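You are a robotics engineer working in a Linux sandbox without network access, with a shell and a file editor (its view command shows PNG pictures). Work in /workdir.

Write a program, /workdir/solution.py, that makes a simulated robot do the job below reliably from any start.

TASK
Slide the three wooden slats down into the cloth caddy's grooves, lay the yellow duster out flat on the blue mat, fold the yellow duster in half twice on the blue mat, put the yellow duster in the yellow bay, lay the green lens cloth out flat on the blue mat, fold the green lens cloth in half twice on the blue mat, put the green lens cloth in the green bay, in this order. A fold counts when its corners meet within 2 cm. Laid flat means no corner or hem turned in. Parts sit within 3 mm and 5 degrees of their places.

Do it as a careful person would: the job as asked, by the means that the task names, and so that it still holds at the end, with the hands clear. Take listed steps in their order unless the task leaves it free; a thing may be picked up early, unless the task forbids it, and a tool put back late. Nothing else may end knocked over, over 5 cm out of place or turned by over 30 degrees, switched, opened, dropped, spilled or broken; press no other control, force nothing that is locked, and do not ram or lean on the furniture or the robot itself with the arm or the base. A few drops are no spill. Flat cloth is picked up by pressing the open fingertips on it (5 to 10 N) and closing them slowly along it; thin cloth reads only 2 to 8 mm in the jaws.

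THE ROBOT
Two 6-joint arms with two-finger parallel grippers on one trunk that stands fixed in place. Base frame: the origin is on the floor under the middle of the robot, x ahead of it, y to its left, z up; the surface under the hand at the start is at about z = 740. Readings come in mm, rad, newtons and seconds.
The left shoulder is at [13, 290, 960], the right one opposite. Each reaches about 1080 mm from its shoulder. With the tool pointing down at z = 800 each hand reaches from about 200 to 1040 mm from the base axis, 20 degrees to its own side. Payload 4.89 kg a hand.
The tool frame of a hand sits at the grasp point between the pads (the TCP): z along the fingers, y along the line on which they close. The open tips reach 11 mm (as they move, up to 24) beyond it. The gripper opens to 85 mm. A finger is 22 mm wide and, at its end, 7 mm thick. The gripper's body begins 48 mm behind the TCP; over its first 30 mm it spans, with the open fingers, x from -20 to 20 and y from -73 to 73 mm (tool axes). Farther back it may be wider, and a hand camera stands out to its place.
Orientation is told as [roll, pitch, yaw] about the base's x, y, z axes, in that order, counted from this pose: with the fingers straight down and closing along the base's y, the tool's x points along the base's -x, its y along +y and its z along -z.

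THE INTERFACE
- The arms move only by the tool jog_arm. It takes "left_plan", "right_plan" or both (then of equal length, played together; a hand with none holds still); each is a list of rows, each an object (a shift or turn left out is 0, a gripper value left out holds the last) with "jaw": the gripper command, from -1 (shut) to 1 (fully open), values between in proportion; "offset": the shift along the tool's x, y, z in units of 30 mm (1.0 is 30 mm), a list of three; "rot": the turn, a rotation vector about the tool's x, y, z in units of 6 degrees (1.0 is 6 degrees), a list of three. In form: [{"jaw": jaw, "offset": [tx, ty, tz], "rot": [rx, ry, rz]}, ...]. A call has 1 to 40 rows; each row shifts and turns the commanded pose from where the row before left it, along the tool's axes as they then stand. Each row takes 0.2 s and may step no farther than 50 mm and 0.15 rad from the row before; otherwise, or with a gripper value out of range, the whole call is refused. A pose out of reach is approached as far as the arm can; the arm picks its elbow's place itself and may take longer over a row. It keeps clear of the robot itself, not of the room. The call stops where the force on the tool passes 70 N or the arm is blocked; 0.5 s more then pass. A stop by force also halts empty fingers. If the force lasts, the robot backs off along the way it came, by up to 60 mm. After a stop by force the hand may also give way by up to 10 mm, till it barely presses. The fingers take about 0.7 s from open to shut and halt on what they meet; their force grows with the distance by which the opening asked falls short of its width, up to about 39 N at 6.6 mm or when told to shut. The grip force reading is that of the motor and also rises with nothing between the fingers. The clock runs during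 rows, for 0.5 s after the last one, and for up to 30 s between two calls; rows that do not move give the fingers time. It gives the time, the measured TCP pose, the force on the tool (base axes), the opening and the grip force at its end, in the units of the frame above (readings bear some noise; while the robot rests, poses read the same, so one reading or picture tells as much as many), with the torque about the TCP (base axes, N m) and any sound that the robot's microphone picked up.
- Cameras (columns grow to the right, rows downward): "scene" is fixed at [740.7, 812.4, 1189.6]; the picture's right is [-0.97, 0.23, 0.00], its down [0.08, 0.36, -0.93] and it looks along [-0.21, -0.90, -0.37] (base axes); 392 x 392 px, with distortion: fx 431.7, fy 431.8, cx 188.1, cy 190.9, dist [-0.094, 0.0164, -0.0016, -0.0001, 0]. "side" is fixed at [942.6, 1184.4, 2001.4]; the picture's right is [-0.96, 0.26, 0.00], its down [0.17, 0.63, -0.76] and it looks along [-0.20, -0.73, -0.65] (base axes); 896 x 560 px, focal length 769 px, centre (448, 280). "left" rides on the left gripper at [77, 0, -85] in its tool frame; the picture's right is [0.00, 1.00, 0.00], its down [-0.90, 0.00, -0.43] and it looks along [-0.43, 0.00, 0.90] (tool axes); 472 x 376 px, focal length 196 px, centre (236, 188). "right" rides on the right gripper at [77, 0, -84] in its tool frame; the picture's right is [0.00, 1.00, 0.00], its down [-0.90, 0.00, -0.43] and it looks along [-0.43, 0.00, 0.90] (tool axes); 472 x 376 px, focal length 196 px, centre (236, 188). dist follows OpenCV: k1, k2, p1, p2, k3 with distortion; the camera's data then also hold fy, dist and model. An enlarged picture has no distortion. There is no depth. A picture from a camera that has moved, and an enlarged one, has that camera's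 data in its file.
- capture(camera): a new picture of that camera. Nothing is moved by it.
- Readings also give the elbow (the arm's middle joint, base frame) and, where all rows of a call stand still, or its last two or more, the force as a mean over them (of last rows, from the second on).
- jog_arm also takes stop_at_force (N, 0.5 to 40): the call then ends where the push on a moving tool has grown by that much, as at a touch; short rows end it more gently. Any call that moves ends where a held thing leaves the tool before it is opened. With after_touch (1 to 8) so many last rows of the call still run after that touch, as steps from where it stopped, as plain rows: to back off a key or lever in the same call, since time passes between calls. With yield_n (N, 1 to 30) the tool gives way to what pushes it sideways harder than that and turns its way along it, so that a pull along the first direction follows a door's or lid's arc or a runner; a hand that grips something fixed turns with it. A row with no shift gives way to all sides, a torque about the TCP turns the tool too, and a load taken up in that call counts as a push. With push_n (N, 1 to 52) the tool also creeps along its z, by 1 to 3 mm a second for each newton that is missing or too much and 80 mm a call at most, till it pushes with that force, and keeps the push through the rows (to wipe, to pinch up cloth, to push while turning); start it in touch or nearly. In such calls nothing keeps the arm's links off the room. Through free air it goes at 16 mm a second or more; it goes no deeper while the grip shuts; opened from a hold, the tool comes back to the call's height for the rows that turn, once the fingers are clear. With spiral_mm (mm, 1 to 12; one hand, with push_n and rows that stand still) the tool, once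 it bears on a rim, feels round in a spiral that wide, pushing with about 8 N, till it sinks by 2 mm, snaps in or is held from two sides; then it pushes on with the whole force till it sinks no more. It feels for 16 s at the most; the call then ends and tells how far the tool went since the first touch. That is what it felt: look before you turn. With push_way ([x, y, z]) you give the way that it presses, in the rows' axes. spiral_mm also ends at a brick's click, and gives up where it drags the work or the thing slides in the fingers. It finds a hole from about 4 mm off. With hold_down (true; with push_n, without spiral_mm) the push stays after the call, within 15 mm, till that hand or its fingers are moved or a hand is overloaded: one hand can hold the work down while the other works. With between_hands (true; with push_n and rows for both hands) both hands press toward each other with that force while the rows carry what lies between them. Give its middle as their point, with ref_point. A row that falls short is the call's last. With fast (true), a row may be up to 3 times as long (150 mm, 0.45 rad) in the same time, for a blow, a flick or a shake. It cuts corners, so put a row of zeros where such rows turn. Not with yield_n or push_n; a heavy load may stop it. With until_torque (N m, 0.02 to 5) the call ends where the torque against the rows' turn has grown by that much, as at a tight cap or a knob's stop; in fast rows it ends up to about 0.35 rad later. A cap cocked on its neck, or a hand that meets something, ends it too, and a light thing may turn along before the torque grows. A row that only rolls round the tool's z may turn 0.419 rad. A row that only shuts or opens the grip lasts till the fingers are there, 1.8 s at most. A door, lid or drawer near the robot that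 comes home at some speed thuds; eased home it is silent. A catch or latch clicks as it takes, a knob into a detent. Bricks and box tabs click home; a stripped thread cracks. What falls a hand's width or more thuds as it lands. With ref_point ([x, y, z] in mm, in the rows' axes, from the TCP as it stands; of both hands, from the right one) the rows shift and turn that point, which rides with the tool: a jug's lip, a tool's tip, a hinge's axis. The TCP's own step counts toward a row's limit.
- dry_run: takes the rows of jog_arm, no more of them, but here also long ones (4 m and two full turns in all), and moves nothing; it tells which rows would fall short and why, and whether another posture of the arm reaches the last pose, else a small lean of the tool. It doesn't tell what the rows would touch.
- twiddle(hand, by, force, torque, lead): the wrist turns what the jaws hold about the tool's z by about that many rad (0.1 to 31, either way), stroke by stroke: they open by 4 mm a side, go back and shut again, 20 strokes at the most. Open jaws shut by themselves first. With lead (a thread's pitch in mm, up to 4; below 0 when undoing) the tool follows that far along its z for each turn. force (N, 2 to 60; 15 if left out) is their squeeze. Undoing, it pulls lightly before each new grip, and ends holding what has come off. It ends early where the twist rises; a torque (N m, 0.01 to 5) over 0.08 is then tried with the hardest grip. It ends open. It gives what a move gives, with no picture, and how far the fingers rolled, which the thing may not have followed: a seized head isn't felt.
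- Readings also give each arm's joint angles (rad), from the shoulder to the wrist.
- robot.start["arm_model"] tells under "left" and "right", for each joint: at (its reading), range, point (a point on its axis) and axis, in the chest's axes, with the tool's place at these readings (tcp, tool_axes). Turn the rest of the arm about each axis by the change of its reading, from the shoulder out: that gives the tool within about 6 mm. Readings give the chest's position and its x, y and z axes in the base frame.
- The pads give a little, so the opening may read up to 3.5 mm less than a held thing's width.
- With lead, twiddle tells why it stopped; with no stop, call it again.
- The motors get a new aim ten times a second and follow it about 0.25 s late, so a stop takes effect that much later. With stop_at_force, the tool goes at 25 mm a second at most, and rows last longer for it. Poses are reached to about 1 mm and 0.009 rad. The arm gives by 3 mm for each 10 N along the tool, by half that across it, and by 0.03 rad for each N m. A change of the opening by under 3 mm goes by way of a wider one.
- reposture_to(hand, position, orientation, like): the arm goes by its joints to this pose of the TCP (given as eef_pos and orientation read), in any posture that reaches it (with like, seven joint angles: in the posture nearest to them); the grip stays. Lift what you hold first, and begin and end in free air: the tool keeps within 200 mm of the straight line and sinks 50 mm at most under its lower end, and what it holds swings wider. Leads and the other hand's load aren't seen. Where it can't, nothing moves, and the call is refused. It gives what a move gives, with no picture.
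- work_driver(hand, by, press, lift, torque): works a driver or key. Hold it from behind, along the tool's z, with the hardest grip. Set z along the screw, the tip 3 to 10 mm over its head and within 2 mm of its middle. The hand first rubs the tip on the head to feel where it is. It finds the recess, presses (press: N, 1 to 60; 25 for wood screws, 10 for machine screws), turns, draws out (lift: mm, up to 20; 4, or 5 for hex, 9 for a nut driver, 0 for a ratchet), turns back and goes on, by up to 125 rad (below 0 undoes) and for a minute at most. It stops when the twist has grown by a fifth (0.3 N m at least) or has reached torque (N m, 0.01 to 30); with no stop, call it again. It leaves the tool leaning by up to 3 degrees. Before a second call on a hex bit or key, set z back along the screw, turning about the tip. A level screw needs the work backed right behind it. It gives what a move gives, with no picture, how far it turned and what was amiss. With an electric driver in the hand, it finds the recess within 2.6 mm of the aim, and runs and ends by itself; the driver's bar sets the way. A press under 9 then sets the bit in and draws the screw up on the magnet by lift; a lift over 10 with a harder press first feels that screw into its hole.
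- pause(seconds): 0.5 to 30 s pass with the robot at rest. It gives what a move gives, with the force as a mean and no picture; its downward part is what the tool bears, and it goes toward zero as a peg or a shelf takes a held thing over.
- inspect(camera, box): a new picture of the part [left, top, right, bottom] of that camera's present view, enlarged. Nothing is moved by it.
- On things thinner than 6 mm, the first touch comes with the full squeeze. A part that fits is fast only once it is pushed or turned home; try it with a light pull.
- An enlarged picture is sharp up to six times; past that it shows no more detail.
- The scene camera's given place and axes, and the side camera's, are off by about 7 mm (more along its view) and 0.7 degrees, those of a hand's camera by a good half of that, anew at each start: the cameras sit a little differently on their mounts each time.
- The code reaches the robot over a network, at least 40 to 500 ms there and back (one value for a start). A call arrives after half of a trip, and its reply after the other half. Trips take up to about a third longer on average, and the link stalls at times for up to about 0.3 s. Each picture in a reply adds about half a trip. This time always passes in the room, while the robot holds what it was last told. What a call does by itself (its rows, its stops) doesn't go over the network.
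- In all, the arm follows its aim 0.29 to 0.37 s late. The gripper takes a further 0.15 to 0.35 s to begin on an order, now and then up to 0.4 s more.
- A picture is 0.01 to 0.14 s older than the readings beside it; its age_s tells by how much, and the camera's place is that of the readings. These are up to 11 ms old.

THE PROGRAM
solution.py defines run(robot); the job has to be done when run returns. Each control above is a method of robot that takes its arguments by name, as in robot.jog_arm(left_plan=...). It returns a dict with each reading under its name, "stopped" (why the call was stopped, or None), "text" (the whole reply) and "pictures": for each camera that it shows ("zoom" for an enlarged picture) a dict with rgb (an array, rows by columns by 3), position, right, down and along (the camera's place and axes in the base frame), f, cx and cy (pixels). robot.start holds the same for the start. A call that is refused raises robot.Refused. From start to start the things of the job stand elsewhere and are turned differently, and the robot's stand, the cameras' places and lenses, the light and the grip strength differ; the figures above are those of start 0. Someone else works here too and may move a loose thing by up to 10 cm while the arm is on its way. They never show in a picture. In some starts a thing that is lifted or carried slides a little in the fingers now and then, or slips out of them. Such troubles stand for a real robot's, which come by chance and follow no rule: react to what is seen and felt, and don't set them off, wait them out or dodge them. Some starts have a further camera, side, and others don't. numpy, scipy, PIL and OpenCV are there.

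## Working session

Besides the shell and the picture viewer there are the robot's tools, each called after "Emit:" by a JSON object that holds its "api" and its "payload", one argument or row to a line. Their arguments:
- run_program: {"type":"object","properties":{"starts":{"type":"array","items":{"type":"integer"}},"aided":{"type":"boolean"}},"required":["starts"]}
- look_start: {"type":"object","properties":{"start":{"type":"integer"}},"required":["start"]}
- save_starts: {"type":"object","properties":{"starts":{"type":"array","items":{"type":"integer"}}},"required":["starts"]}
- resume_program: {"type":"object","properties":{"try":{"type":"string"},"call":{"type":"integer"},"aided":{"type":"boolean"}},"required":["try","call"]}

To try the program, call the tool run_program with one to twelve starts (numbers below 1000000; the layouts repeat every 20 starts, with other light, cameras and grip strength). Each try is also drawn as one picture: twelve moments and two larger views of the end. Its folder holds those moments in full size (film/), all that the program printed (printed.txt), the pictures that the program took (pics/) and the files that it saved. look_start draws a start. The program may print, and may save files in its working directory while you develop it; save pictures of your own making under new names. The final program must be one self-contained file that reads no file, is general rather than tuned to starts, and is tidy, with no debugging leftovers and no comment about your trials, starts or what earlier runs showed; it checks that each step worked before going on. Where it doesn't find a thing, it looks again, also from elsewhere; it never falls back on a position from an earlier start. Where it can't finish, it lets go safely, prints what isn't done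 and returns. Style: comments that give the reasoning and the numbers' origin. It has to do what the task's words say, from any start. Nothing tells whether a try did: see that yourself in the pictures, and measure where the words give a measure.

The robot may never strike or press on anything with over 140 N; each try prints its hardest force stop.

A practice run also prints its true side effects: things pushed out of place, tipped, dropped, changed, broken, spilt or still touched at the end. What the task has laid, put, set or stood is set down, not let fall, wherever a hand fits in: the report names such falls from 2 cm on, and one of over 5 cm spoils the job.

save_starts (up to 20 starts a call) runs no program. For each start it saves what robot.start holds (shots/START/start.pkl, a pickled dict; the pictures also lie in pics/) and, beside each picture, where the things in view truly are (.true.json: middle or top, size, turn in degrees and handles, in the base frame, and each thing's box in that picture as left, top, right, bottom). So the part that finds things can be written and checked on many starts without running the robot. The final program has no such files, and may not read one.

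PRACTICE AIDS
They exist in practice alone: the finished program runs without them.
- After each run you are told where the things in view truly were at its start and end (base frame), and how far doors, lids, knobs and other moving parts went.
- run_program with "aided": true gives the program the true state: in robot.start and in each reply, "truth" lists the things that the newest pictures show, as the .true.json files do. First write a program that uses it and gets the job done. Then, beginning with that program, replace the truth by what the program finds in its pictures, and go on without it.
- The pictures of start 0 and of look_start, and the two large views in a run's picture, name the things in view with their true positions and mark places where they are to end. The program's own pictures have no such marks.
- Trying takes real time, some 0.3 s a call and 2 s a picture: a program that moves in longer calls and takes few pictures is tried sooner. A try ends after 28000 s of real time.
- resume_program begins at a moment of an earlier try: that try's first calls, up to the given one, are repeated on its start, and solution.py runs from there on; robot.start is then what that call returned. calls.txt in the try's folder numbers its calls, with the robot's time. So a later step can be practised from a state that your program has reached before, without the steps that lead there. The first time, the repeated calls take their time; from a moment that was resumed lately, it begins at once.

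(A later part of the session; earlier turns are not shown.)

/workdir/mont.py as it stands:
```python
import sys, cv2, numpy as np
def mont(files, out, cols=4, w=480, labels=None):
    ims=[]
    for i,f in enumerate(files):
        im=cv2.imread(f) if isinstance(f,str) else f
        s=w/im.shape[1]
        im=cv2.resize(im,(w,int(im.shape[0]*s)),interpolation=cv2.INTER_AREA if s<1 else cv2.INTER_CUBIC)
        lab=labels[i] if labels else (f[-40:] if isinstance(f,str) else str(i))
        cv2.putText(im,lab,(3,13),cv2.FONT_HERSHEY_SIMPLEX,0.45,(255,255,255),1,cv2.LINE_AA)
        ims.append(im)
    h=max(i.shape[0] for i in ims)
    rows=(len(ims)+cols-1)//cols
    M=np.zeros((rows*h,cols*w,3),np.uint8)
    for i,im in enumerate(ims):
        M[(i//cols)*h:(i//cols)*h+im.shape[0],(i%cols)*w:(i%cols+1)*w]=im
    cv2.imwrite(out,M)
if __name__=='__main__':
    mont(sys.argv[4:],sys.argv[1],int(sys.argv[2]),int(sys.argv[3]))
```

```bash
cd /workdir; cat src/e_slats.py
```

```text
# ---------------------------------------------------------------- the slats

SLAT_TOP_Z = TABLE_Z + SLAT_HIGH
SLAT_HOLD = 4.0                     # the TCP grips this far under a slat's top: 27 mm of pad on it
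SLAT_JAW = 34.0                     # 11 mm to spare a side, and narrow enough between neighbours


class Slat:
    """A slat by its top face: the middle, and axes with x along it and z out of the face."""

    def __init__(self, middle, axes):
        self.middle, self.axes = np.array(middle, float), np.array(axes, float)
        self.covered = 0.0

    @classmethod
    def standing(cls, xy, angle, z=SLAT_TOP_Z):
        return cls(at(xy, z), turn([0, 0, angle]))

    @property
    def angle(self):
        return heading(self.axes[:, 0])


def find_slats(views, mat, caddy):
    """Standing slats outside the caddy. Seen from anywhere, a spot on a slat's outline is wood
    at its top and at its foot; cloth may hide a part of it, the mat's blue can't show there."""
    grid = Grid.around(mat.middle, np.abs(mat.along) * mat.long / 2 + np.abs(mat.across) * mat.wide / 2 + 20, 3.0)
    wood = np.zeros(grid.shape, bool)
    refuted = np.zeros(grid.shape, bool)
    for view in views:
        top = view.classes_at(grid.points(SLAT_TOP_Z - 4))
        foot = view.classes_at(grid.points(TABLE_Z + 14))
        wood |= top == WOOD
        refuted |= ~grown(top != MAT, 1) | ~grown(foot != MAT, 1) | ~grown(top != WHITE, 1)
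    xy = grid.points(0)
    refuted |= (mat.room(xy) < 14) | (caddy.distance(xy) < 2)
    # Anything wood-coloured that is much broader than a slat is something else.
    refuted |= grown(opened(wood & ~refuted, 13), 4)
    evidence = np.where(refuted, -2.0, wood.astype(float)).astype(np.float32)
    half = int(SLAT_LONG / 2 / grid.cell) + 2
    offsets = np.stack(np.indices((2 * half + 1,) * 2), axis=-1) * grid.cell - half * grid.cell
    angles = np.radians(np.arange(0, 180, 3))

    def stencil(angle, long, thick):
        inside = (np.clip((long / 2 - np.abs(offsets @ way(angle))) / grid.cell + 0.5, 0, 1)
                  * np.clip((thick / 2 - np.abs(offsets @ left_of(way(angle)))) / grid.cell + 0.5, 0, 1))
        return (inside / inside.sum()).astype(np.float32)

    slats = []
    for _ in range(3):
        best = (0.45, None, None)   # at least this share of it must be in sight
        for angle in angles:
            score = cv2.filter2D(evidence, -1, stencil(angle, SLAT_LONG, SLAT_THICK), borderType=cv2.BORDER_REPLICATE)
            spot = np.unravel_index(np.argmax(score), score.shape)
            if score[spot] > best[0]:
                best = (score[spot], grid.xy(spot), angle)
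        score, middle, angle = best
        if middle is None:
            break
        slat = Slat.standing(middle, angle)
        slat.covered = 1.0 - float(score)
        slats.append(slat)
        d = xy[..., :2] - middle
        evidence[(np.abs(d @ way(angle)) < SLAT_LONG / 2 + 3) & (np.abs(d @ left_of(way(angle))) < 14)] = -2.0
    return slats


def fit_slat(view, slat, reaches, in_hand=False):
    """Fits a slat's top face to its edges in a view from straight above it. On the table it can
    only shift and turn; in the hand it can also sink and tip. None if it isn't there."""
    start, values = slat, np.zeros(5)
    free = np.array([True, True, True, in_hand, in_hand])
    beyond = (MAT, WHITE, OTHER, GREEN, YELLOW)

    def placed(v):
        values[free] = v
        return Slat(start.middle + start.axes @ np.array([values[0], values[1], values[3]]),
                    start.axes @ turn([0, values[4] / 100, values[2] / 100]))

    def misfit(v, rays, normals):
        now = placed(v)
        up = now.axes[:, 2]
        hits = view.place + rays * (((now.middle - view.place) @ up) / (rays @ up))[:, None]
        local = ((hits - now.middle) @ now.axes)[:, :2]
        off = np.sum(local * normals, axis=1) - np.abs(normals) @ np.array([SLAT_LONG, SLAT_THICK]) / 2
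        return np.r_[off, 0.01 * v]

    for reach in reaches:
        slat = placed(values[free])
        along = np.linspace(-0.46, 0.46, 56) * SLAT_LONG
        local = [(x, s * SLAT_THICK / 2, 0, s) for s in (1, -1) for x in along]
        local += [(s * SLAT_LONG / 2, y, s, 0) for s in (1, -1) for y in np.linspace(-3, 3, 7)]
        local = np.array(local)
        points = slat.middle + local[:, :2] @ slat.axes[:, :2].T
        outward = local[:, 2:] @ slat.axes[:, :2].T
        rays, normals = [], []
        # Cloth over an end looks like that end, so an end counts only against the mat.
        for chosen, span, outer in ((local[:, 2] == 0, min(reach, 9.0), beyond if in_hand else (MAT, WHITE)),
                                    (local[:, 2] != 0, reach * (1 if in_hand else 2), beyond if in_hand else (MAT, WHITE, OTHER))):
            found, pixels = view.crossings(points[chosen], outward[chosen], span, WOOD, outer)
            rays.append(view.rays(pixels))
            normals.append(local[chosen][found, 2:])
        if len(rays[0]) < 16 or len(rays[1]) < 3:
            return None
        result = optimize.least_squares(misfit, values[free], args=(np.concatenate(rays), np.concatenate(normals)),
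                                        loss="cauchy", f_scale=reach / 10)
    slat = placed(result.x)
    return slat if np.median(np.abs(result.fun)) < 0.8 else None


def slat_in_groove(view, caddy, k):
    """Whether wood shows all along groove k at the height of a seated slat's top."""
    along = np.linspace(-70, 70, 15)[:, None] * caddy.across
    points = np.c_[caddy.groove(k) + along, np.full(15, FLOOR_Z + SLAT_HIGH)]
    label = view.classes_at(points[None])[0]
    return np.mean(label == WOOD) > 0.7


class SlatWork:
    """Puts the slats into the grooves with the right hand, on whose side the caddy stands."""

    def __init__(self, site):
        self.site, self.arms = site, site.arms
        self.hand = "right"
        self.bias = np.zeros(3)

    def run(self):
        slats = find_slats(self.site.views, self.site.mat, self.site.caddy)
        for k in (1, 0, -1):
            for _ in range(5):
                if not slats:
                    slats = find_slats(self.site.survey(), self.site.mat, self.site.caddy)
                # Slats under cloth go last: lifting the cloth off one could upset its neighbour.
                slats.sort(key=lambda s: s.covered)
                held = self.pick(slats.pop(0)) if slats else None
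                if held is not None and self.insert(held, k):
                    break
                slats = []
            else:
                raise Trouble("a slat couldn't be brought into its groove")

    def grip_pose(self, slat):
        """Across the slat's middle, from whichever side twists the wrist less."""
        poses = [Pose(slat.middle - UP * SLAT_HOLD, tool_axes(slat.angle + flip)) for flip in (0, math.pi)]
        poses = [p for p in poses if self.arms.can(self.hand, p, p.raised(120))]
        return min(poses, key=lambda p: abs(Posture(self.hand, p).roll + 0.6), default=None)

    def pick(self, slat):
        """Lifts the slat. Returns it in the tool's axes, or None if it wasn't got."""
        arms, hand = self.arms, self.hand
        grip = self.grip_pose(slat)
        if grip is None:
            raise Trouble("a slat stands out of reach")
        overview = grip.moved(-45 * grip.axes[:, 0]).at_height(960)
        if not arms.can(hand, overview):
            overview = grip.at_height(900)
        arms.travel({hand: overview}, gaps={hand: SLAT_JAW}, still=1)
        slat = fit_slat(arms.look(hand, MIDDLE_BOX), slat, (12, 5, 3))
        grip = slat and self.grip_pose(slat)
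        if grip is None:
            return None
        # A last look with the tips just over it, in case it was moved meanwhile.
        arms.travel({hand: grip.raised(40)}, over=850, still=1)
        view = arms.look(hand, (150, 30, 322, 200))
        if np.mean(view.classes_at((slat.middle + np.outer([25, 35, 45], grip.axes[:, 0]))[None]) != MAT) < 0.9:
            return None
        if arms.move({hand: grip}, speed=25, stop_at_force=8):
            arms.move({hand: grip.raised(60)}, speed=100)
            return None
        arms.settle({hand: grip}, within=1.5)
        arms.jaws({hand: 0.0})
        if abs(arms.opening(hand) - SLAT_THICK + 1) > 3.5:
            arms.jaws({hand: SLAT_JAW})
            arms.move({hand: grip.raised(80)}, speed=100)
            return None
        tool = arms.measured(hand)
        # The pads have squared it up; its x is counted toward the camera.
        middle = tool.axes.T @ (slat.middle - tool.p) * np.array([1, 0, 1])
        held = Slat(middle, np.diag([1.0, -1.0, -1.0]))
        # How it looks now, while it still stands, is the yardstick for any sliding later.
        seen = self.see_in_hand(held)
        self.bias = np.zeros(3) if seen is None else np.clip(seen.middle - held.middle, -4, 4)
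        note("bias", seen and self.bias)
        arms.move({hand: [grip.raised(8), grip.raised(70)]}, speed=120)
        return held

    def see_in_hand(self, held):
        tool = self.arms.measured(self.hand)
        view = self.arms.look(self.hand, (140, 0, 332, 190))
        for slid in (0, 12, -12):
            guess = Slat(tool.p + tool.axes @ (held.middle + (slid, 0, 0)), tool.axes @ held.axes)
            seen = fit_slat(view, guess, (8, 3, 2), in_hand=True)
            if seen is not None:
                return Slat(tool.axes.T @ (seen.middle - tool.p), tool.axes.T @ seen.axes)
        return None

    def corrected(self, held, seen):
        """Takes over only what stands out of the picture's noise: 1.5 mm along, 5 mm down, 2.5 degrees."""
        slid = seen.middle - self.bias - held.middle
        tipped = rotvec_between(held.axes, seen.axes)[1]
        return Slat(held.middle + slid * (np.abs(slid) > (1.5, math.inf, 5.0)),
                    held.axes @ turn([0, tipped * (abs(tipped) > math.radians(2.5)), 0]))

    def press_home(self, k):
        """Presses on the slat with the shut fingertips and feels that its top is where it belongs."""
        arms, hand = self.arms, self.hand
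        top = Pose(at(self.site.caddy.groove(k), FLOOR_Z + SLAT_HIGH + tip_length(0)), arms.aim[hand].axes)
        arms.jaws({hand: 0.0})
        arms.move({hand: top.raised(14)}, speed=80)
        arms.move({hand: top.raised(-5)}, speed=15, stop_at_force=10)
        proud = arms.measured(hand).p[2] - top.p[2]
        note("proud", proud)
        arms.move({hand: top.raised(45)}, speed=150)
        if proud > 2.5:
            raise Trouble("a slat sticks in its groove")

    def entry_pose(self, held, k, out, height, tip):
        """The tool's pose with the slat over groove k, tipped down by `tip` at the camera's end,
        that end's lower corner `out` from the wall's inner face and at `height`."""
        caddy = self.site.caddy
        toward = caddy.across * np.sign(caddy.across[1])
        axes = turn([0, 0, heading(toward)]) @ turn([0, tip, 0])
        corner = at(caddy.groove(k) + toward * (CADDY_WIDE / 2 - CADDY_FLOOR - out), height)
        middle = corner - axes @ np.array([SLAT_LONG / 2, 0, -SLAT_HIGH])
        tool = axes @ held.axes.T
        return Pose(middle - tool @ held.middle, tool)

    def insert(self, held, k):
        """The slat is only 1 mm shorter than the caddy is wide inside, but the ribs are 6 mm deep.
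        So one end goes between its ribs first, 3 mm short of the wall, slides up to the wall, and
        the other end then comes down in its place."""
        arms, hand, site = self.arms, self.hand, self.site
        rim, tip = TABLE_Z + CADDY_HIGH, math.radians(3.0)
        arms.travel({hand: self.entry_pose(held, k, 3, rim + 22, tip)}, over=855, still=1)
        for attempt in range(5):
            if arms.opening(hand) < 6:
                return False
            # The slat may have slid in the fingers and the caddy may have been pushed.
            seen = self.see_in_hand(held)
            note("held", seen and (seen.middle - self.bias - held.middle, np.degrees(rotvec_between(held.axes, seen.axes))))
            if seen is not None:
                held = self.corrected(held, seen)
            if not site.check_caddy(arms.look(hand)):
                site.find_caddy_again(hand)
                arms.travel({hand: self.entry_pose(held, k, 3, rim + 22, tip)}, over=855, still=1)
                continue
            over = self.entry_pose(held, k, 3, rim + 3, tip)
            arms.move({hand: over}, speed=40)
            arms.settle({hand: over}, within=0.8)
            path = [self.entry_pose(held, k, *stage) for stage in
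                    ((3, rim - 4, tip), (-1, rim - 4, tip), (-0.7, rim - 5, tip / 2), (-0.3, rim - 6, 0), (0.2, rim - 10, 0))]
            blocked = arms.move({hand: path}, speed=10, stop_at_force=12)
            seat = self.entry_pose(held, k, 0.5, FLOOR_Z, 0)
            if not blocked:
                arms.move({hand: seat.raised(-5)}, speed=25, stop_at_force=12)
            left = arms.measured(hand).p[2] - seat.p[2]
            note("seat", k, round(left, 1), blocked is not None)
            # Stopped by the rim it would be 36 mm short; a few mm mean that it slid in the fingers.
            if left < 12.0:
                arms.jaws({hand: SLAT_JAW})
                arms.move({hand: arms.aim[hand].raised(70)}, speed=150)
                if left > 1.5:
                    self.press_home(k)
                return True
            arms.move({hand: [arms.aim[hand].at_height(over.p[2] + 8), self.entry_pose(held, k, 3, rim + 22, tip)]},
                      speed=40, still=1)
        raise Trouble("a slat wouldn't go into its groove")
```

```bash
cd /workdir; ls; ls src runs; wc -l src/*; cat mk.sh lg.sh last.sh
```

```text
__pycache__
dev.py
last.sh
lg.sh
mk.sh
mont.py
pics
probe.pkl
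runs
shots
solution.py
src
src_v1
start0
stats.py
t1.py
t10.py
t2.py
t3.py
t4.py
t5.py
t6.py
t7.py
t8.py
t9.py
v
runs:
002_start0
003_start0
004_start0
005_start0
006_start0
006_start1
006_start10
006_start14
006_start17
006_start19
006_start2
006_start4
007_start0
007_start1
007_start10
007_start17
008_start0
009_start0
010_start0
010_start1
010_start10
010_start14
010_start16
010_start19
010_start3
010_start6
011_start16
012_start0
012_start1
013_start0
013_start13
013_start15
013_start16
013_start2
013_start3
013_start6
013_start7
013_start8
013_start9
014_start16
015_start16
016_start16
017_start16
018_start16
019_start16
020_start16

src:
a_base.py
b_vision.py
c_things.py
d_arms.py
e_slats.py
exp1.py
exp10.py
exp2.py
exp3.py
exp4.py
exp5.py
exp6.py
exp7.py
exp8.py
exp9.py
f_site.py
g_outline.py
g_quad.py
h_hold.py
i_cloth.py
j_fold.py
z_trace.py
   190 src/a_base.py
   169 src/b_vision.py
   115 src/c_things.py
   133 src/d_arms.py
   269 src/e_slats.py
    28 src/exp1.py
    34 src/exp10.py
    24 src/exp2.py
     6 src/exp3.py
    55 src/exp4.py
    26 src/exp5.py
    78 src/exp6.py
    25 src/exp7.py
    28 src/exp8.py
    36 src/exp9.py
    84 src/f_site.py
   104 src/g_outline.py
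    44 src/g_quad.py
   209 src/h_hold.py
   253 src/i_cloth.py
    86 src/j_fold.py
    68 src/z_trace.py
  2064 total
#!/bin/bash
cd /workdir/src; cat a_base.py b_vision.py c_things.py d_arms.py e_slats.py f_site.py $(ls g_*.py h_*.py i_*.py j_*.py 2>/dev/null) z_trace.py $1.py > ../solution.py; python3 -m py_compile ../solution.py
#!/bin/bash
# notes only, short
grep '^#' /workdir/runs/$1/log.txt | sed 's/np.float64//g; s/array//g; s/\([0-9]\.[0-9][0-9]\)[0-9]*/\1/g' | cut -c2-${2:-200}
#!/bin/bash
cd /workdir; date; d=$(ls runs | tail -1); ./lg.sh $d; python3 mont.py v/m.png ${1:-4} ${2:-400} runs/$d/o*.png
```

```bash
cd /workdir; cat src/a_base.py src/b_vision.py
```

```text
import itertools
import math

import cv2
import numpy as np
from scipy import ndimage, optimize
from scipy.spatial.transform import Rotation

HANDS = ("left", "right")
DOWN = np.diag([-1.0, 1.0, -1.0])   # tool axes at orientation [0, 0, 0]
UP = np.array([0.0, 0.0, 1.0])
ROW_S = 0.2                         # a row's duration
FULL_OPEN = 85.0


class Trouble(Exception):
    """A step that can't be finished; the message says what is wrong."""


def unit(v):
    v = np.asarray(v, float)
    return v / max(np.linalg.norm(v), 1e-9)


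def norm(v):
    return float(np.linalg.norm(v))


def at(xy, z):
    return np.array([xy[0], xy[1], z], float)


def heading(v):
    return math.atan2(v[1], v[0])


def way(angle):
    return np.array([math.cos(angle), math.sin(angle)])


def left_of(v):
    return np.array([-v[1], v[0]])


def wrap(angle, period=2 * math.pi):
    return (angle + period / 2) % period - period / 2


def turn(rotvec):
    return Rotation.from_rotvec(rotvec).as_matrix()


def rotvec_between(a, b):
    """The turn from axes a to axes b, in a's own axes."""
    return Rotation.from_matrix(a.T @ b).as_rotvec()


def tool_axes(yaw=0.0, lean=(0.0, 0.0)):
    """Fingers down, turned by yaw; the wrist then leans over toward `lean`
    (a level vector whose length is the angle)."""
    return turn([-lean[1], lean[0], 0.0]) @ turn([0.0, 0.0, yaw]) @ DOWN


def tip_length(opening):
    """How far the fingertips reach beyond the TCP: they swing on an arc, from
    11 mm when open to 24 mm when shut (the robot's description)."""
    return 24.0 - 13.0 * (opening / FULL_OPEN) ** 2.2


class Pose:
    def __init__(self, p, axes):
        self.p = np.array(p, float)
        self.axes = np.array(axes, float)

    def moved(self, shift):
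        return Pose(self.p + shift, self.axes)

    def raised(self, dz):
        return self.moved(UP * dz)

    def at_height(self, z):
        return Pose(at(self.p, z), self.axes)

    def toward(self, other, s):
        return Pose(self.p + s * (other.p - self.p),
                    self.axes @ turn(s * rotvec_between(self.axes, other.axes)))


class Rig:
    """The robot behind absolute poses: keeps the commanded pose of each hand
    and turns paths into rows."""

    def __init__(self, robot):
        self.robot = robot
        self.reading = robot.start
        self.aim = {h: self.measured(h) for h in HANDS}
        self.gap = {h: FULL_OPEN for h in HANDS}
        self.mount = {h: np.zeros(6) for h in HANDS}
        self.balance = {h: np.ones(3) for h in HANDS}

    def measured(self, hand):
        r = self.reading
        return Pose(r[hand + "_eef_pos"],
                    Rotation.from_euler("xyz", r[hand + "_orientation"]).as_matrix() @ DOWN)

    def opening(self, hand):
        return self.reading[hand + "_opening"]

    def force(self, hand):
        r = self.reading
        return np.array(r.get(hand + "_mean force", r[hand + "_wrist_force"]), float)

    def play(self, poses, gaps=None, **options):
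        """Runs through one pose (and jaw gap) per row and hand. Returns why it stopped, or None."""
        gaps = gaps or {}
        count = max(len(v) for v in list(poses.values()) + list(gaps.values()))
        for first in range(0, count, 40):
            plans = {}
            for hand in set(poses) | set(gaps):
                rows = []
                for i in range(first, min(first + 40, count)):
                    row, now = {}, self.aim[hand]
                    if hand in poses:
                        nxt = poses[hand][min(i, len(poses[hand]) - 1)]
                        row["offset"] = (now.axes.T @ (nxt.p - now.p) / 30.0).tolist()
                        row["rot"] = (rotvec_between(now.axes, nxt.axes) / math.radians(6)).tolist()
                        self.aim[hand] = nxt
                    if hand in gaps:
                        self.gap[hand] = gaps[hand][min(i, len(gaps[hand]) - 1)]
                        row["jaw"] = float(np.clip(2 * self.gap[hand] / FULL_OPEN - 1, -1, 1))
                    rows.append(row)
                plans[hand + "_plan"] = rows
            self.reading = self.robot.jog_arm(**plans, **options)
            trace(self, plans, options)
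            stopped = self.reading["stopped"]
            if not stopped and "out of reach" in self.reading["text"]:
                stopped = "a pose was out of reach"
            if stopped or "push_n" in options or "yield_n" in options:
                for name in plans:
                    hand = name[:-len("_plan")]
                    self.aim[hand] = self.measured(hand)
            if stopped:
                return stopped
        return None

    def move(self, goals, speed=200.0, gaps=None, still=0, **options):
        """Each hand in `goals` goes through its list of poses, the hands keeping in step.
        The last rows slow down, since the arm misses its aim in proportion to its speed."""
        paths = {h: [self.aim[h]] + (list(g) if isinstance(g, (list, tuple)) else [g])
                 for h, g in goals.items()}
        legs = len(next(iter(paths.values()))) - 1
        step = min(speed * ROW_S, 48.0)
        cost = [max(max(norm(p[i + 1].p - p[i].p) / step,
                        norm(rotvec_between(p[i].axes, p[i + 1].axes)) / 0.145, 1e-6)
                    for p in paths.values()) for i in range(legs)]
        marks = np.concatenate([[0.0], np.cumsum(cost)])
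        total = marks[-1]
        ease = [0.4, 0.15] if step > 12 else []
        steps = np.array([1.0] * max(1, math.ceil(total - sum(ease))) + ease)
        along = np.interp(np.cumsum(steps) / steps.sum() * total, marks, np.arange(legs + 1))
        poses = {}
        for hand, p in paths.items():
            legs_at = np.minimum(along.astype(int), legs - 1)
            poses[hand] = [p[k].toward(p[k + 1], s - k) for k, s in zip(legs_at, along)]
            poses[hand] += [p[-1]] * still
        return self.play(poses, {h: [g] for h, g in (gaps or {}).items()}, **options)

    def jaws(self, gaps):
        return self.play({}, {h: [g] for h, g in gaps.items()})

    def settle(self, goals, within=1.0, tries=3):
        """Takes out what the hands are off by, in free air."""
        for _ in range(tries):
            off = [h for h, g in goals.items()
                   if norm(self.measured(h).p - g.p) > within
                   or norm(rotvec_between(self.measured(h).axes, g.axes)) > 0.005 * within]
            if not off:
                return
            for h in off:
                self.aim[h] = self.measured(h)
            self.move({h: goals[h] for h in off}, speed=40)

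    def look(self, hand, box=None, fingers=False):
        """A picture of that hand's camera: the part `box` enlarged, or the whole width of it,
        with or without the rows that show the fingers."""
        if box is None:
            picture = self.robot.capture(camera=hand)["pictures"][hand]
        else:
            picture = self.robot.inspect(camera=hand, box=[int(round(b)) for b in box])["pictures"]["zoom"]
        return View(picture, self.mount[hand], box is None and not fingers, self.balance[hand])


# ---------------------------------------------------------------- seeing

FREE_ROWS = 204                     # above this row a hand's picture never shows its fingers
MIDDLE_BOX = (108, 0, 364, FREE_ROWS)   # that band's middle, in the picture's own proportions
UNSEEN, MAT, YELLOW, GREEN, WOOD, WHITE, OTHER = range(7)


def chroma(rgb):
    """log(R/G) and log(B/G): a shadow hardly changes them."""
    rgb = np.asarray(rgb, np.float32) + 3.0
    return np.log(rgb[..., 0] / rgb[..., 1]), np.log(rgb[..., 2] / rgb[..., 1])


def colour_classes(rgb):
    """Limits lie halfway between the clusters of (log R/G, log B/G), which a colour cast
    shifts by about 0.1: mat (-0.3, 0.15), yellow (0.23, -1.0 to -1.6), green (-0.55, -0.5),
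    wood (0.35, -0.4), white (0.05, -0.13)."""
    u, v = chroma(rgb)
    label = np.full(u.shape, OTHER, np.uint8)
    label[(np.abs(u - 0.02) < 0.14) & (v < 0.03) & (v > -0.45) & (rgb.max(axis=-1) > 60)] = WHITE
    label[(u < -0.06) & (v - u > 0.12) & (v > -0.2)] = MAT
    label[(u > 0.16) & (u < 0.7) & (v < -0.15) & (v < -0.55 * u)] = WOOD
    label[(u > -0.1) & (v < -0.4) & (v < -0.2 - 2.1 * u)] = YELLOW
    label[(u < -0.22) & (v < -0.2)] = GREEN
    return label


class View:
    """A hand camera's picture. `mount` is how the camera really sits against its given place:
    a shift (mm) and a turn (rad) in the camera's own axes."""

    def __init__(self, picture, mount, crop, balance=(1, 1, 1)):
        rgb = picture["rgb"][:FREE_ROWS] if crop else picture["rgb"]
        self.rgb = cv2.GaussianBlur(rgb.astype(np.float32), (0, 0), 0.6) * np.float32(balance)
        self.f, self.cx, self.cy = picture["f"], picture["cx"], picture["cy"]
        self.given_place = np.array(picture["position"], float)
        axes = np.array([picture["right"], picture["down"], picture["along"]], float).T
        self.given_axes = Rotation.from_matrix(axes).as_matrix()
        self.remount(mount)

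    def remount(self, mount):
        self.place = self.given_place + self.given_axes @ mount[:3]
        self.axes = self.given_axes @ turn(mount[3:])

    def project(self, points):
        """Array indices (column, row); a pixel's middle is half a pixel past its index."""
        local = (np.asarray(points, float) - self.place) @ self.axes
        depth = np.maximum(local[..., 2], 1e-3)
        return np.stack([self.cx - 0.5 + self.f * local[..., 0] / depth,
                         self.cy - 0.5 + self.f * local[..., 1] / depth], axis=-1)

    def rays(self, pixels):
        pixels = np.asarray(pixels, float)
        local = np.stack([(pixels[..., 0] + 0.5 - self.cx) / self.f,
                          (pixels[..., 1] + 0.5 - self.cy) / self.f,
                          np.ones(pixels.shape[:-1])], axis=-1)
        return local @ self.axes.T

    def on_level(self, pixels, z):
        rays = self.rays(pixels)
        return self.place + rays * ((z - self.place[2]) / rays[..., 2])[..., None]

    def sample(self, pixels):
        """Colours at a 2-D array of pixels, and which of them lie in the picture."""
        pixels = np.asarray(pixels, np.float32)
        h, w = self.rgb.shape[:2]
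        inside = ((pixels[..., 0] >= 0.5) & (pixels[..., 0] <= w - 1.5)
                  & (pixels[..., 1] >= 0.5) & (pixels[..., 1] <= h - 1.5))
        return cv2.remap(self.rgb, pixels[..., 0], pixels[..., 1], cv2.INTER_LINEAR), inside

    def classes_at(self, points):
        rgb, inside = self.sample(self.project(points))
        return np.where(inside, colour_classes(rgb), UNSEEN).astype(np.uint8)

    def crossings(self, points, outward, reach, inner, outer):
        """Looks along `outward` through each point (3-D) for the nearest change from colour class
        `inner` to one of `outer`. Returns the points' indices and the changes' pixels."""
        steps = np.linspace(-reach, reach, 41)
        pixels = self.project(points[:, None] + steps[None, :, None] * outward[:, None])
        rgb, inside = self.sample(pixels)
        label = np.where(inside, colour_classes(rgb), UNSEEN)
        found, where = [], []
        for i in np.flatnonzero(inside[:, 20]):
            edges = np.flatnonzero(np.diff(np.r_[0, label[i] == inner, 0]))
            runs = [(a, b - 1) for a, b in zip(edges[::2], edges[1::2]) if b - a >= 4 and b <= 37]
            if not runs:
                continue
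            first, last = min(runs, key=lambda run: abs(run[1] - 20))
            # The edge is where the colour is halfway between those 2.5 px to either side.
            span = int(np.clip(round(2.5 / max(norm(pixels[i, 1] - pixels[i, 0]), 1e-6)), 2, 14))
            lo, hi = max(last - span, first), min(last + span + 1, 40)
            if label[i, hi] not in outer:
                continue
            light = rgb[i, lo:hi + 1] ** 2.2 - rgb[i, lo] ** 2.2    # blur mixes light, not grey levels
            share = light @ light[-1] / (light[-1] @ light[-1] + 1e-6)
            k = int(np.argmax(share >= 0.5))
            if k == 0:
                continue
            s = (0.5 - share[k - 1]) / (share[k] - share[k - 1])
            found.append(i)
            where.append(pixels[i, lo + k - 1] + s * (pixels[i, lo + k] - pixels[i, lo + k - 1]))
        return np.array(found, int), np.array(where, float).reshape(-1, 2)


class Grid:
    """A level patch of the table as an image: rows run along x, columns along y."""

    def __init__(self, low, high, cell):
        self.low, self.cell = np.array(low, float), float(cell)
        self.shape = tuple(np.ceil((np.array(high) - self.low) / cell).astype(int))

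    @classmethod
    def around(cls, middle, half, cell):
        return cls(np.array(middle[:2]) - half, np.array(middle[:2]) + half, cell)

    def points(self, z):
        i, j = np.indices(self.shape)
        return np.stack([self.low[0] + i * self.cell, self.low[1] + j * self.cell,
                         np.full(self.shape, float(z))], axis=-1)

    def xy(self, index):
        return self.low + np.asarray(index, float) * self.cell

    def index(self, xy):
        return (np.asarray(xy, float) - self.low) / self.cell

    def value(self, image, xy):
        i = np.rint(self.index(xy)).astype(int)
        return image[np.clip(i[..., 0], 0, self.shape[0] - 1), np.clip(i[..., 1], 0, self.shape[1] - 1)]

    def classes(self, views, z):
        """Each cell's colour class at height z, from the view that looks down on it most steeply."""
        points = self.points(z)
        label = np.zeros(self.shape, np.uint8)
        best = np.full(self.shape, np.inf)
        for view in views:
            seen = view.classes_at(points)
            slant = np.hypot(*(points[..., :2] - view.place[:2]).transpose(2, 0, 1)) / (view.place[2] - z)
            better = (seen != UNSEEN) & (slant < best)
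            label[better], best[better] = seen[better], slant[better]
        return label

    def blobs(self, mask, least):
        """The mask's connected parts of at least `least` mm^2, largest first."""
        parts, count = ndimage.label(mask)
        areas = ndimage.sum(mask, parts, np.arange(1, count + 1)) * self.cell ** 2
        return [parts == k + 1 for k in np.argsort(-areas) if areas[k] >= least]

    def box(self, mask):
        """The smallest rectangle round a mask: middle, long side, short side, the long side's heading."""
        (x, y), (a, b), degrees = cv2.minAreaRect(self.xy(np.argwhere(mask)).astype(np.float32))
        angle = math.radians(degrees) + (0 if a >= b else math.pi / 2)
        return np.array([x, y]), max(a, b) + self.cell, min(a, b) + self.cell, wrap(angle, math.pi)


def opened(mask, cells):
    return cv2.morphologyEx(mask.astype(np.uint8), cv2.MORPH_OPEN,
                            cv2.getStructuringElement(cv2.MORPH_ELLIPSE, (cells, cells))) > 0


def closed(mask, cells):
    return cv2.morphologyEx(mask.astype(np.uint8), cv2.MORPH_CLOSE,
                            cv2.getStructuringElement(cv2.MORPH_ELLIPSE, (cells, cells))) > 0


def grown(mask, cells):
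    return ndimage.distance_transform_edt(~mask) <= cells
```

```bash
cd /workdir; cat src/c_things.py src/d_arms.py
```

```text
# ---------------------------------------------------------------- mat, caddy and slats

TABLE_Z = 740.0                     # from the robot's description
# The caddy and the slats, as measured on the things themselves (mm).
CADDY_LONG, CADDY_WIDE, CADDY_HIGH, CADDY_FLOOR = 398.0, 188.0, 40.0, 4.0
BAY_PITCH, BAY, LINER = 188.0, 176.0, 160.0     # groove to groove; side of a bay; side of its coloured liner
SLAT_LONG, SLAT_THICK, SLAT_HIGH = 179.0, 12.0, 46.0
FLOOR_Z = TABLE_Z + CADDY_FLOOR
WHOLE_TABLE = Grid((100, -800), (1100, 900), 3.0)


class Mat:
    def __init__(self, views):
        grid = WHOLE_TABLE
        parts = grid.blobs(opened(grid.classes(views, TABLE_Z) == MAT, 3), 30000)
        if not parts:
            raise Trouble("the blue mat isn't in sight")
        self.middle, self.long, self.wide, angle = grid.box(np.any(parts, axis=0))
        self.along = way(angle) * np.sign(way(angle)[1])    # toward the robot's left
        self.across = -left_of(self.along)                  # away from the robot

    def room(self, xy):
        """How far points lie inside the mat's edge."""
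        d = np.asarray(xy)[..., :2] - self.middle
        return np.minimum(self.long / 2 - np.abs(d @ self.along), self.wide / 2 - np.abs(d @ self.across))


class Caddy:
    def __init__(self, middle, angle):
        self.middle, self.angle = np.array(middle, float), float(angle)
        self.along = way(angle)                 # from the yellow bay to the green one
        self.across = left_of(self.along)

    def bay(self, colour):
        return self.middle + self.along * BAY_PITCH / 2 * (1 if colour == GREEN else -1)

    def groove(self, k):
        """The middle of the pair of grooves k = -1, 0 or 1."""
        return self.middle + self.along * BAY_PITCH * k

    def distance(self, xy):
        """How far points lie outside the caddy (below 0 inside)."""
        d = np.asarray(xy)[..., :2] - self.middle
        return np.maximum(np.abs(d @ self.along) - CADDY_LONG / 2, np.abs(d @ self.across) - CADDY_WIDE / 2)


def find_caddy(views, mat):
    """A yellow and a green patch, one bay apart, with white between and beside them."""
    grid = WHOLE_TABLE
    label = grid.classes(views, FLOOR_Z)
    on_mat = mat.room(grid.points(0)) > -40
    patches = {c: [grid.box(b)[0] for b in grid.blobs(opened((label == c) & on_mat, 5), 0.4 * LINER ** 2)]
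               for c in (YELLOW, GREEN)}
    for yellow in patches[YELLOW]:
        for green in patches[GREEN]:
            if abs(norm(green - yellow) - BAY_PITCH) < 25:
                return Caddy((yellow + green) / 2, heading(green - yellow))
    return None


def liner_edges(caddy, view, reach, colours):
    """Pixels on the liners' straight edges, each with its edge's outward normal and distance
    in the caddy's own axes."""
    axes = np.array([caddy.along, caddy.across])
    pixels, lines = [], []
    for colour in colours:
        centre = axes @ (caddy.bay(colour) - caddy.middle)
        for normal in np.array([(1, 0), (-1, 0), (0, 1), (0, -1)], float):
            local = centre + normal * LINER / 2 + np.outer(np.linspace(-62, 62, 17), left_of(normal))
            points = np.c_[caddy.middle + local @ axes, np.full(len(local), FLOOR_Z)]
            # A wall or a slat hides the edge next to it from a camera that is beyond it.
            toward = view.place - points
            rise = (toward[:, :2] @ (normal @ axes)) / toward[:, 2] * (CADDY_HIGH + 6)
            points = points[rise < 4.0]
            if len(points):
                outward = np.tile(at(normal @ axes, 0), (len(points), 1))
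                _, found = view.crossings(points, outward, reach, colour, (WHITE, WOOD, OTHER))
                pixels.extend(found)
                lines.extend([(*normal, centre @ normal + LINER / 2)] * len(found))
    return np.array(pixels).reshape(-1, 2), np.array(lines).reshape(-1, 3)


def fit_caddy(caddy, views, mount, free_caddy=True, free_mount=False, colours=(YELLOW, GREEN)):
    """Fits the caddy's place, or the camera's seat on its mount, or both, to the liners' edges.
    Returns the caddy, the mount and the edges' scatter in mm (inf if too few were seen)."""
    free = np.array([free_caddy] * 3 + [free_mount] * 6)
    scale = np.array([1, 1, 0.01, 1, 1, 1, 0.004, 0.004, 0.004])
    state = np.r_[caddy.middle, caddy.angle, mount]

    def apply(values):
        state[free] = values * scale[free]
        for view in views:
            view.remount(state[3:])
        return Caddy(state[:2], state[2])

    def misfit(values, edges):
        now = apply(values)
        axes = np.array([now.along, now.across])
        off = [np.sum((view.on_level(pixels, FLOOR_Z)[:, :2] - now.middle) @ axes.T * lines[:, :2], axis=1)
               - lines[:, 2] for view, (pixels, lines) in zip(views, edges)]
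        # The mount is off by some 4 mm and 0.4 degrees: a weak pull toward the given one.
        return np.concatenate(off + [0.3 * state[3:] / np.array([4, 4, 4, 0.007, 0.007, 0.007])])

    for reach in (18.0, 8.0, 5.0):
        caddy = apply(state[free] / scale[free])
        edges = [liner_edges(caddy, view, reach, colours) for view in views]
        lines = np.concatenate([e[1] for e in edges])
        if len(lines) < 24 or np.abs(lines[:, :2]).sum(axis=0).min() < 6:
            return caddy, state[3:].copy(), math.inf
        result = optimize.least_squares(misfit, state[free] / scale[free], args=(edges,),
                                        loss="cauchy", f_scale=reach / 14)
        caddy = apply(result.x)
    return caddy, state[3:].copy(), 1.48 * float(np.median(np.abs(result.fun[:-6])))


# ---------------------------------------------------------------- the arms in the room

# Link sizes in mm, from robot.start["arm_model"]; the two arms are mirror images.
ARM_FOOT = {"left": np.array([60.0, 420.0, 960.0]), "right": np.array([60.0, -420.0, 960.0])}
SIDE = {"left": 1.0, "right": -1.0}
UPPER_ARM, FOREARM, WRIST_ASIDE, WRIST_OUT, WRIST_TO_TCP = 425.0, 392.0, 134.0, 100.0, 242.0
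ROLL_LIMIT = 2.85                   # the last joint ends at 2.97 rad
ARM_ROOM = 35.0                     # kept between the arms in free moves
SAFE_Z = 900.0                      # a hand at this height passes over all that is on the table


def other(hand):
    return "right" if hand == "left" else "left"


class Posture:
    """Where an arm's links are when its tool has a given pose (elbow up)."""

    def __init__(self, hand, pose):
        foot, z = ARM_FOOT[hand], pose.axes[:, 2]
        wrist = pose.p - WRIST_TO_TCP * z
        d = (wrist - foot)[:2]
        self.heading = heading(d) + SIDE[hand] * math.asin(min(WRIST_ASIDE / max(norm(d), 1.0), 1.0))
        ahead = at(way(self.heading), 0)
        left = at(left_of(ahead), 0)
        outward = SIDE[hand] * left
        link = unit(np.cross(z, left))
        knuckle = wrist - WRIST_OUT * link + (WRIST_ASIDE - 7) * outward
        forward, height = (knuckle - foot) @ ahead, knuckle[2] - foot[2]
        span = math.hypot(forward, height)
        bend = math.acos(np.clip((span ** 2 + UPPER_ARM ** 2 - FOREARM ** 2) / (2 * span * UPPER_ARM), -1, 1))
        rise = math.atan2(height, forward) + bend
        elbow = foot + UPPER_ARM * (math.cos(rise) * ahead + math.sin(rise) * UP)
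        self.roll = math.atan2(np.cross(link, pose.axes[:, 0]) @ z, -link @ pose.axes[:, 0])
        # Nearly stretched the arm follows badly; folded up, the hand meets the upper arm.
        # Lower than the shoulders, the wrist must also stay ahead of the beam that carries them.
        self.spare = min(UPPER_ARM + FOREARM - 12 - span, forward - (150 if height < 120 else 110),
                         max(min(knuckle[0], wrist[0]) - 225, min(knuckle[2], wrist[2]) - 1000))
        camera = pose.p + pose.axes @ np.array([85.0, 0.0, -100.0])
        fingers = 45 * pose.axes[:, 1]
        self.capsules = [(foot - 138 * outward, elbow - 138 * outward, 62), (elbow - 150 * outward, elbow + 10 * outward, 62),
                         (elbow, knuckle, 48), (knuckle + 15 * outward, wrist - WRIST_OUT * link, 48),
                         (wrist - (WRIST_OUT + 15) * link, wrist, 46), (wrist - 20 * z, pose.p - 95 * z, 46),
                         (camera, pose.p + pose.axes @ np.array([-45.0, 0.0, -130.0]), 30),
                         (pose.p - 65 * z - fingers, pose.p - 65 * z + fingers, 24), (pose.p - 60 * z, pose.p + 15 * z, 16)]

    def balls(self):
        s = np.linspace(0, 1, 9)[:, None]
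        return (np.concatenate([a + s * (b - a) for a, b, _ in self.capsules]),
                np.repeat([r for _, _, r in self.capsules], len(s)))

    def gap_to(self, second):
        (p, r), (q, s) = self.balls(), second.balls()
        return float(np.min(np.linalg.norm(p[:, None] - q[None], axis=2) - r[:, None] - s[None]))


class Arms(Rig):
    """Free moves that keep off the wall, the other arm and the wrist's end stop."""

    def __init__(self, robot):
        super().__init__(robot)
        self.mat = None

    def wall_gap(self, posture):
        """A wall rises some 35 mm beyond the mat's right end: the arms stay over the mat."""
        if self.mat is None:
            return math.inf
        points, radii = posture.balls()
        return float(np.min((points[:, :2] - self.mat.middle) @ self.mat.along - radii)) + self.mat.long / 2 + 10

    def can(self, hand, *poses):
        postures = [Posture(hand, pose) for pose in poses]
        return all(p.spare > 0 and abs(p.roll) < ROLL_LIMIT and self.wall_gap(p) > 0 for p in postures)

    def rest_poses(self, hand):
        places = ((430, 480, 1080), (330, 560, 1180)) if hand == "left" else (
            (430, -310, 1080), (330, -340, 1200), (720, -340, 1120))
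        return [pose for pose in (Pose(p, tool_axes()) for p in places) if self.can(hand, pose)]

    def route(self, hand, goal, over):
        """Up to the height `over`, across and down, rolling the way that the wrist allows."""
        start = self.aim[hand]
        first = start.at_height(max(start.p[2], over))
        last = goal.at_height(max(goal.p[2], over))
        swing = rotvec_between(first.axes, last.axes)
        if abs(Posture(hand, last).roll - Posture(hand, first).roll) > 2.0 or norm(swing) > 2.0:
            middle = first.toward(last, 0.5)
            mean_roll = (Posture(hand, first).roll + Posture(hand, last).roll) / 2
            middle.axes = middle.axes @ turn([0, 0, Posture(hand, middle).roll - mean_roll])
        else:
            middle = first.toward(last, 0.5)
        return [first, middle, last, goal]

    def route_gap(self, routes):
        paths = {h: [self.aim[h]] + routes.get(h, [self.aim[h]] * 4) for h in HANDS}
        return min(Posture("left", paths["left"][i].toward(paths["left"][i + 1], s))
                   .gap_to(Posture("right", paths["right"][i].toward(paths["right"][i + 1], s)))
                   for i in range(4) for s in (0.33, 0.67, 1.0))

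    def travel(self, goals, over=SAFE_Z, gaps=None, speed=240.0, still=0, aside=False):
        """Takes hands through free air. A hand that has no goal and is in the way makes room."""
        goals = dict(goals)
        routes = {h: self.route(h, g, over) for h, g in goals.items()}
        if len(goals) == 1:
            (hand, goal), = goals.items()
            idle = other(hand)
            if aside or self.route_gap(routes) < ARM_ROOM:
                rest = max(self.rest_poses(idle), key=lambda pose: min(
                    min(Posture(idle, pose).gap_to(Posture(hand, p)) for p in routes[hand]), 2 * ARM_ROOM))
                routes[idle] = self.route(idle, rest, SAFE_Z)
                if self.route_gap(routes) < ARM_ROOM:
                    self.move({idle: routes.pop(idle)}, speed=speed)
        stopped = self.move(routes, speed=speed, gaps=gaps, still=still)
        if stopped:
            raise Trouble("a free move was stopped: " + stopped)

    def view_pose(self, hand, target, height, yaws=(0.0,)):
        """A pose from which the point `target` is in the middle of the band that the fingers
        leave free. That middle lies 6 degrees ahead of the tool's z; the camera sits 77 mm
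        behind the TCP and 85 mm above it. Far targets are looked at aslant."""
        for slant in (0.0, 0.15, 0.3, 0.45, 0.6):
            for yaw in yaws:
                for toward in (unit(ARM_FOOT[hand][:2] - target[:2]), -unit(ARM_FOOT[hand][:2] - target[:2]),
                               np.array([0.0, -SIDE[hand]])):
                    axes = tool_axes(yaw, slant * toward)
                    ray = axes @ np.array([-0.105, 0.0, 1.0])
                    camera = target + ray * height / ray[2]
                    pose = Pose(camera - axes @ np.array([77.0, 0.0, -85.0]), axes)
                    if self.can(hand, pose):
                        return pose
        return None
```

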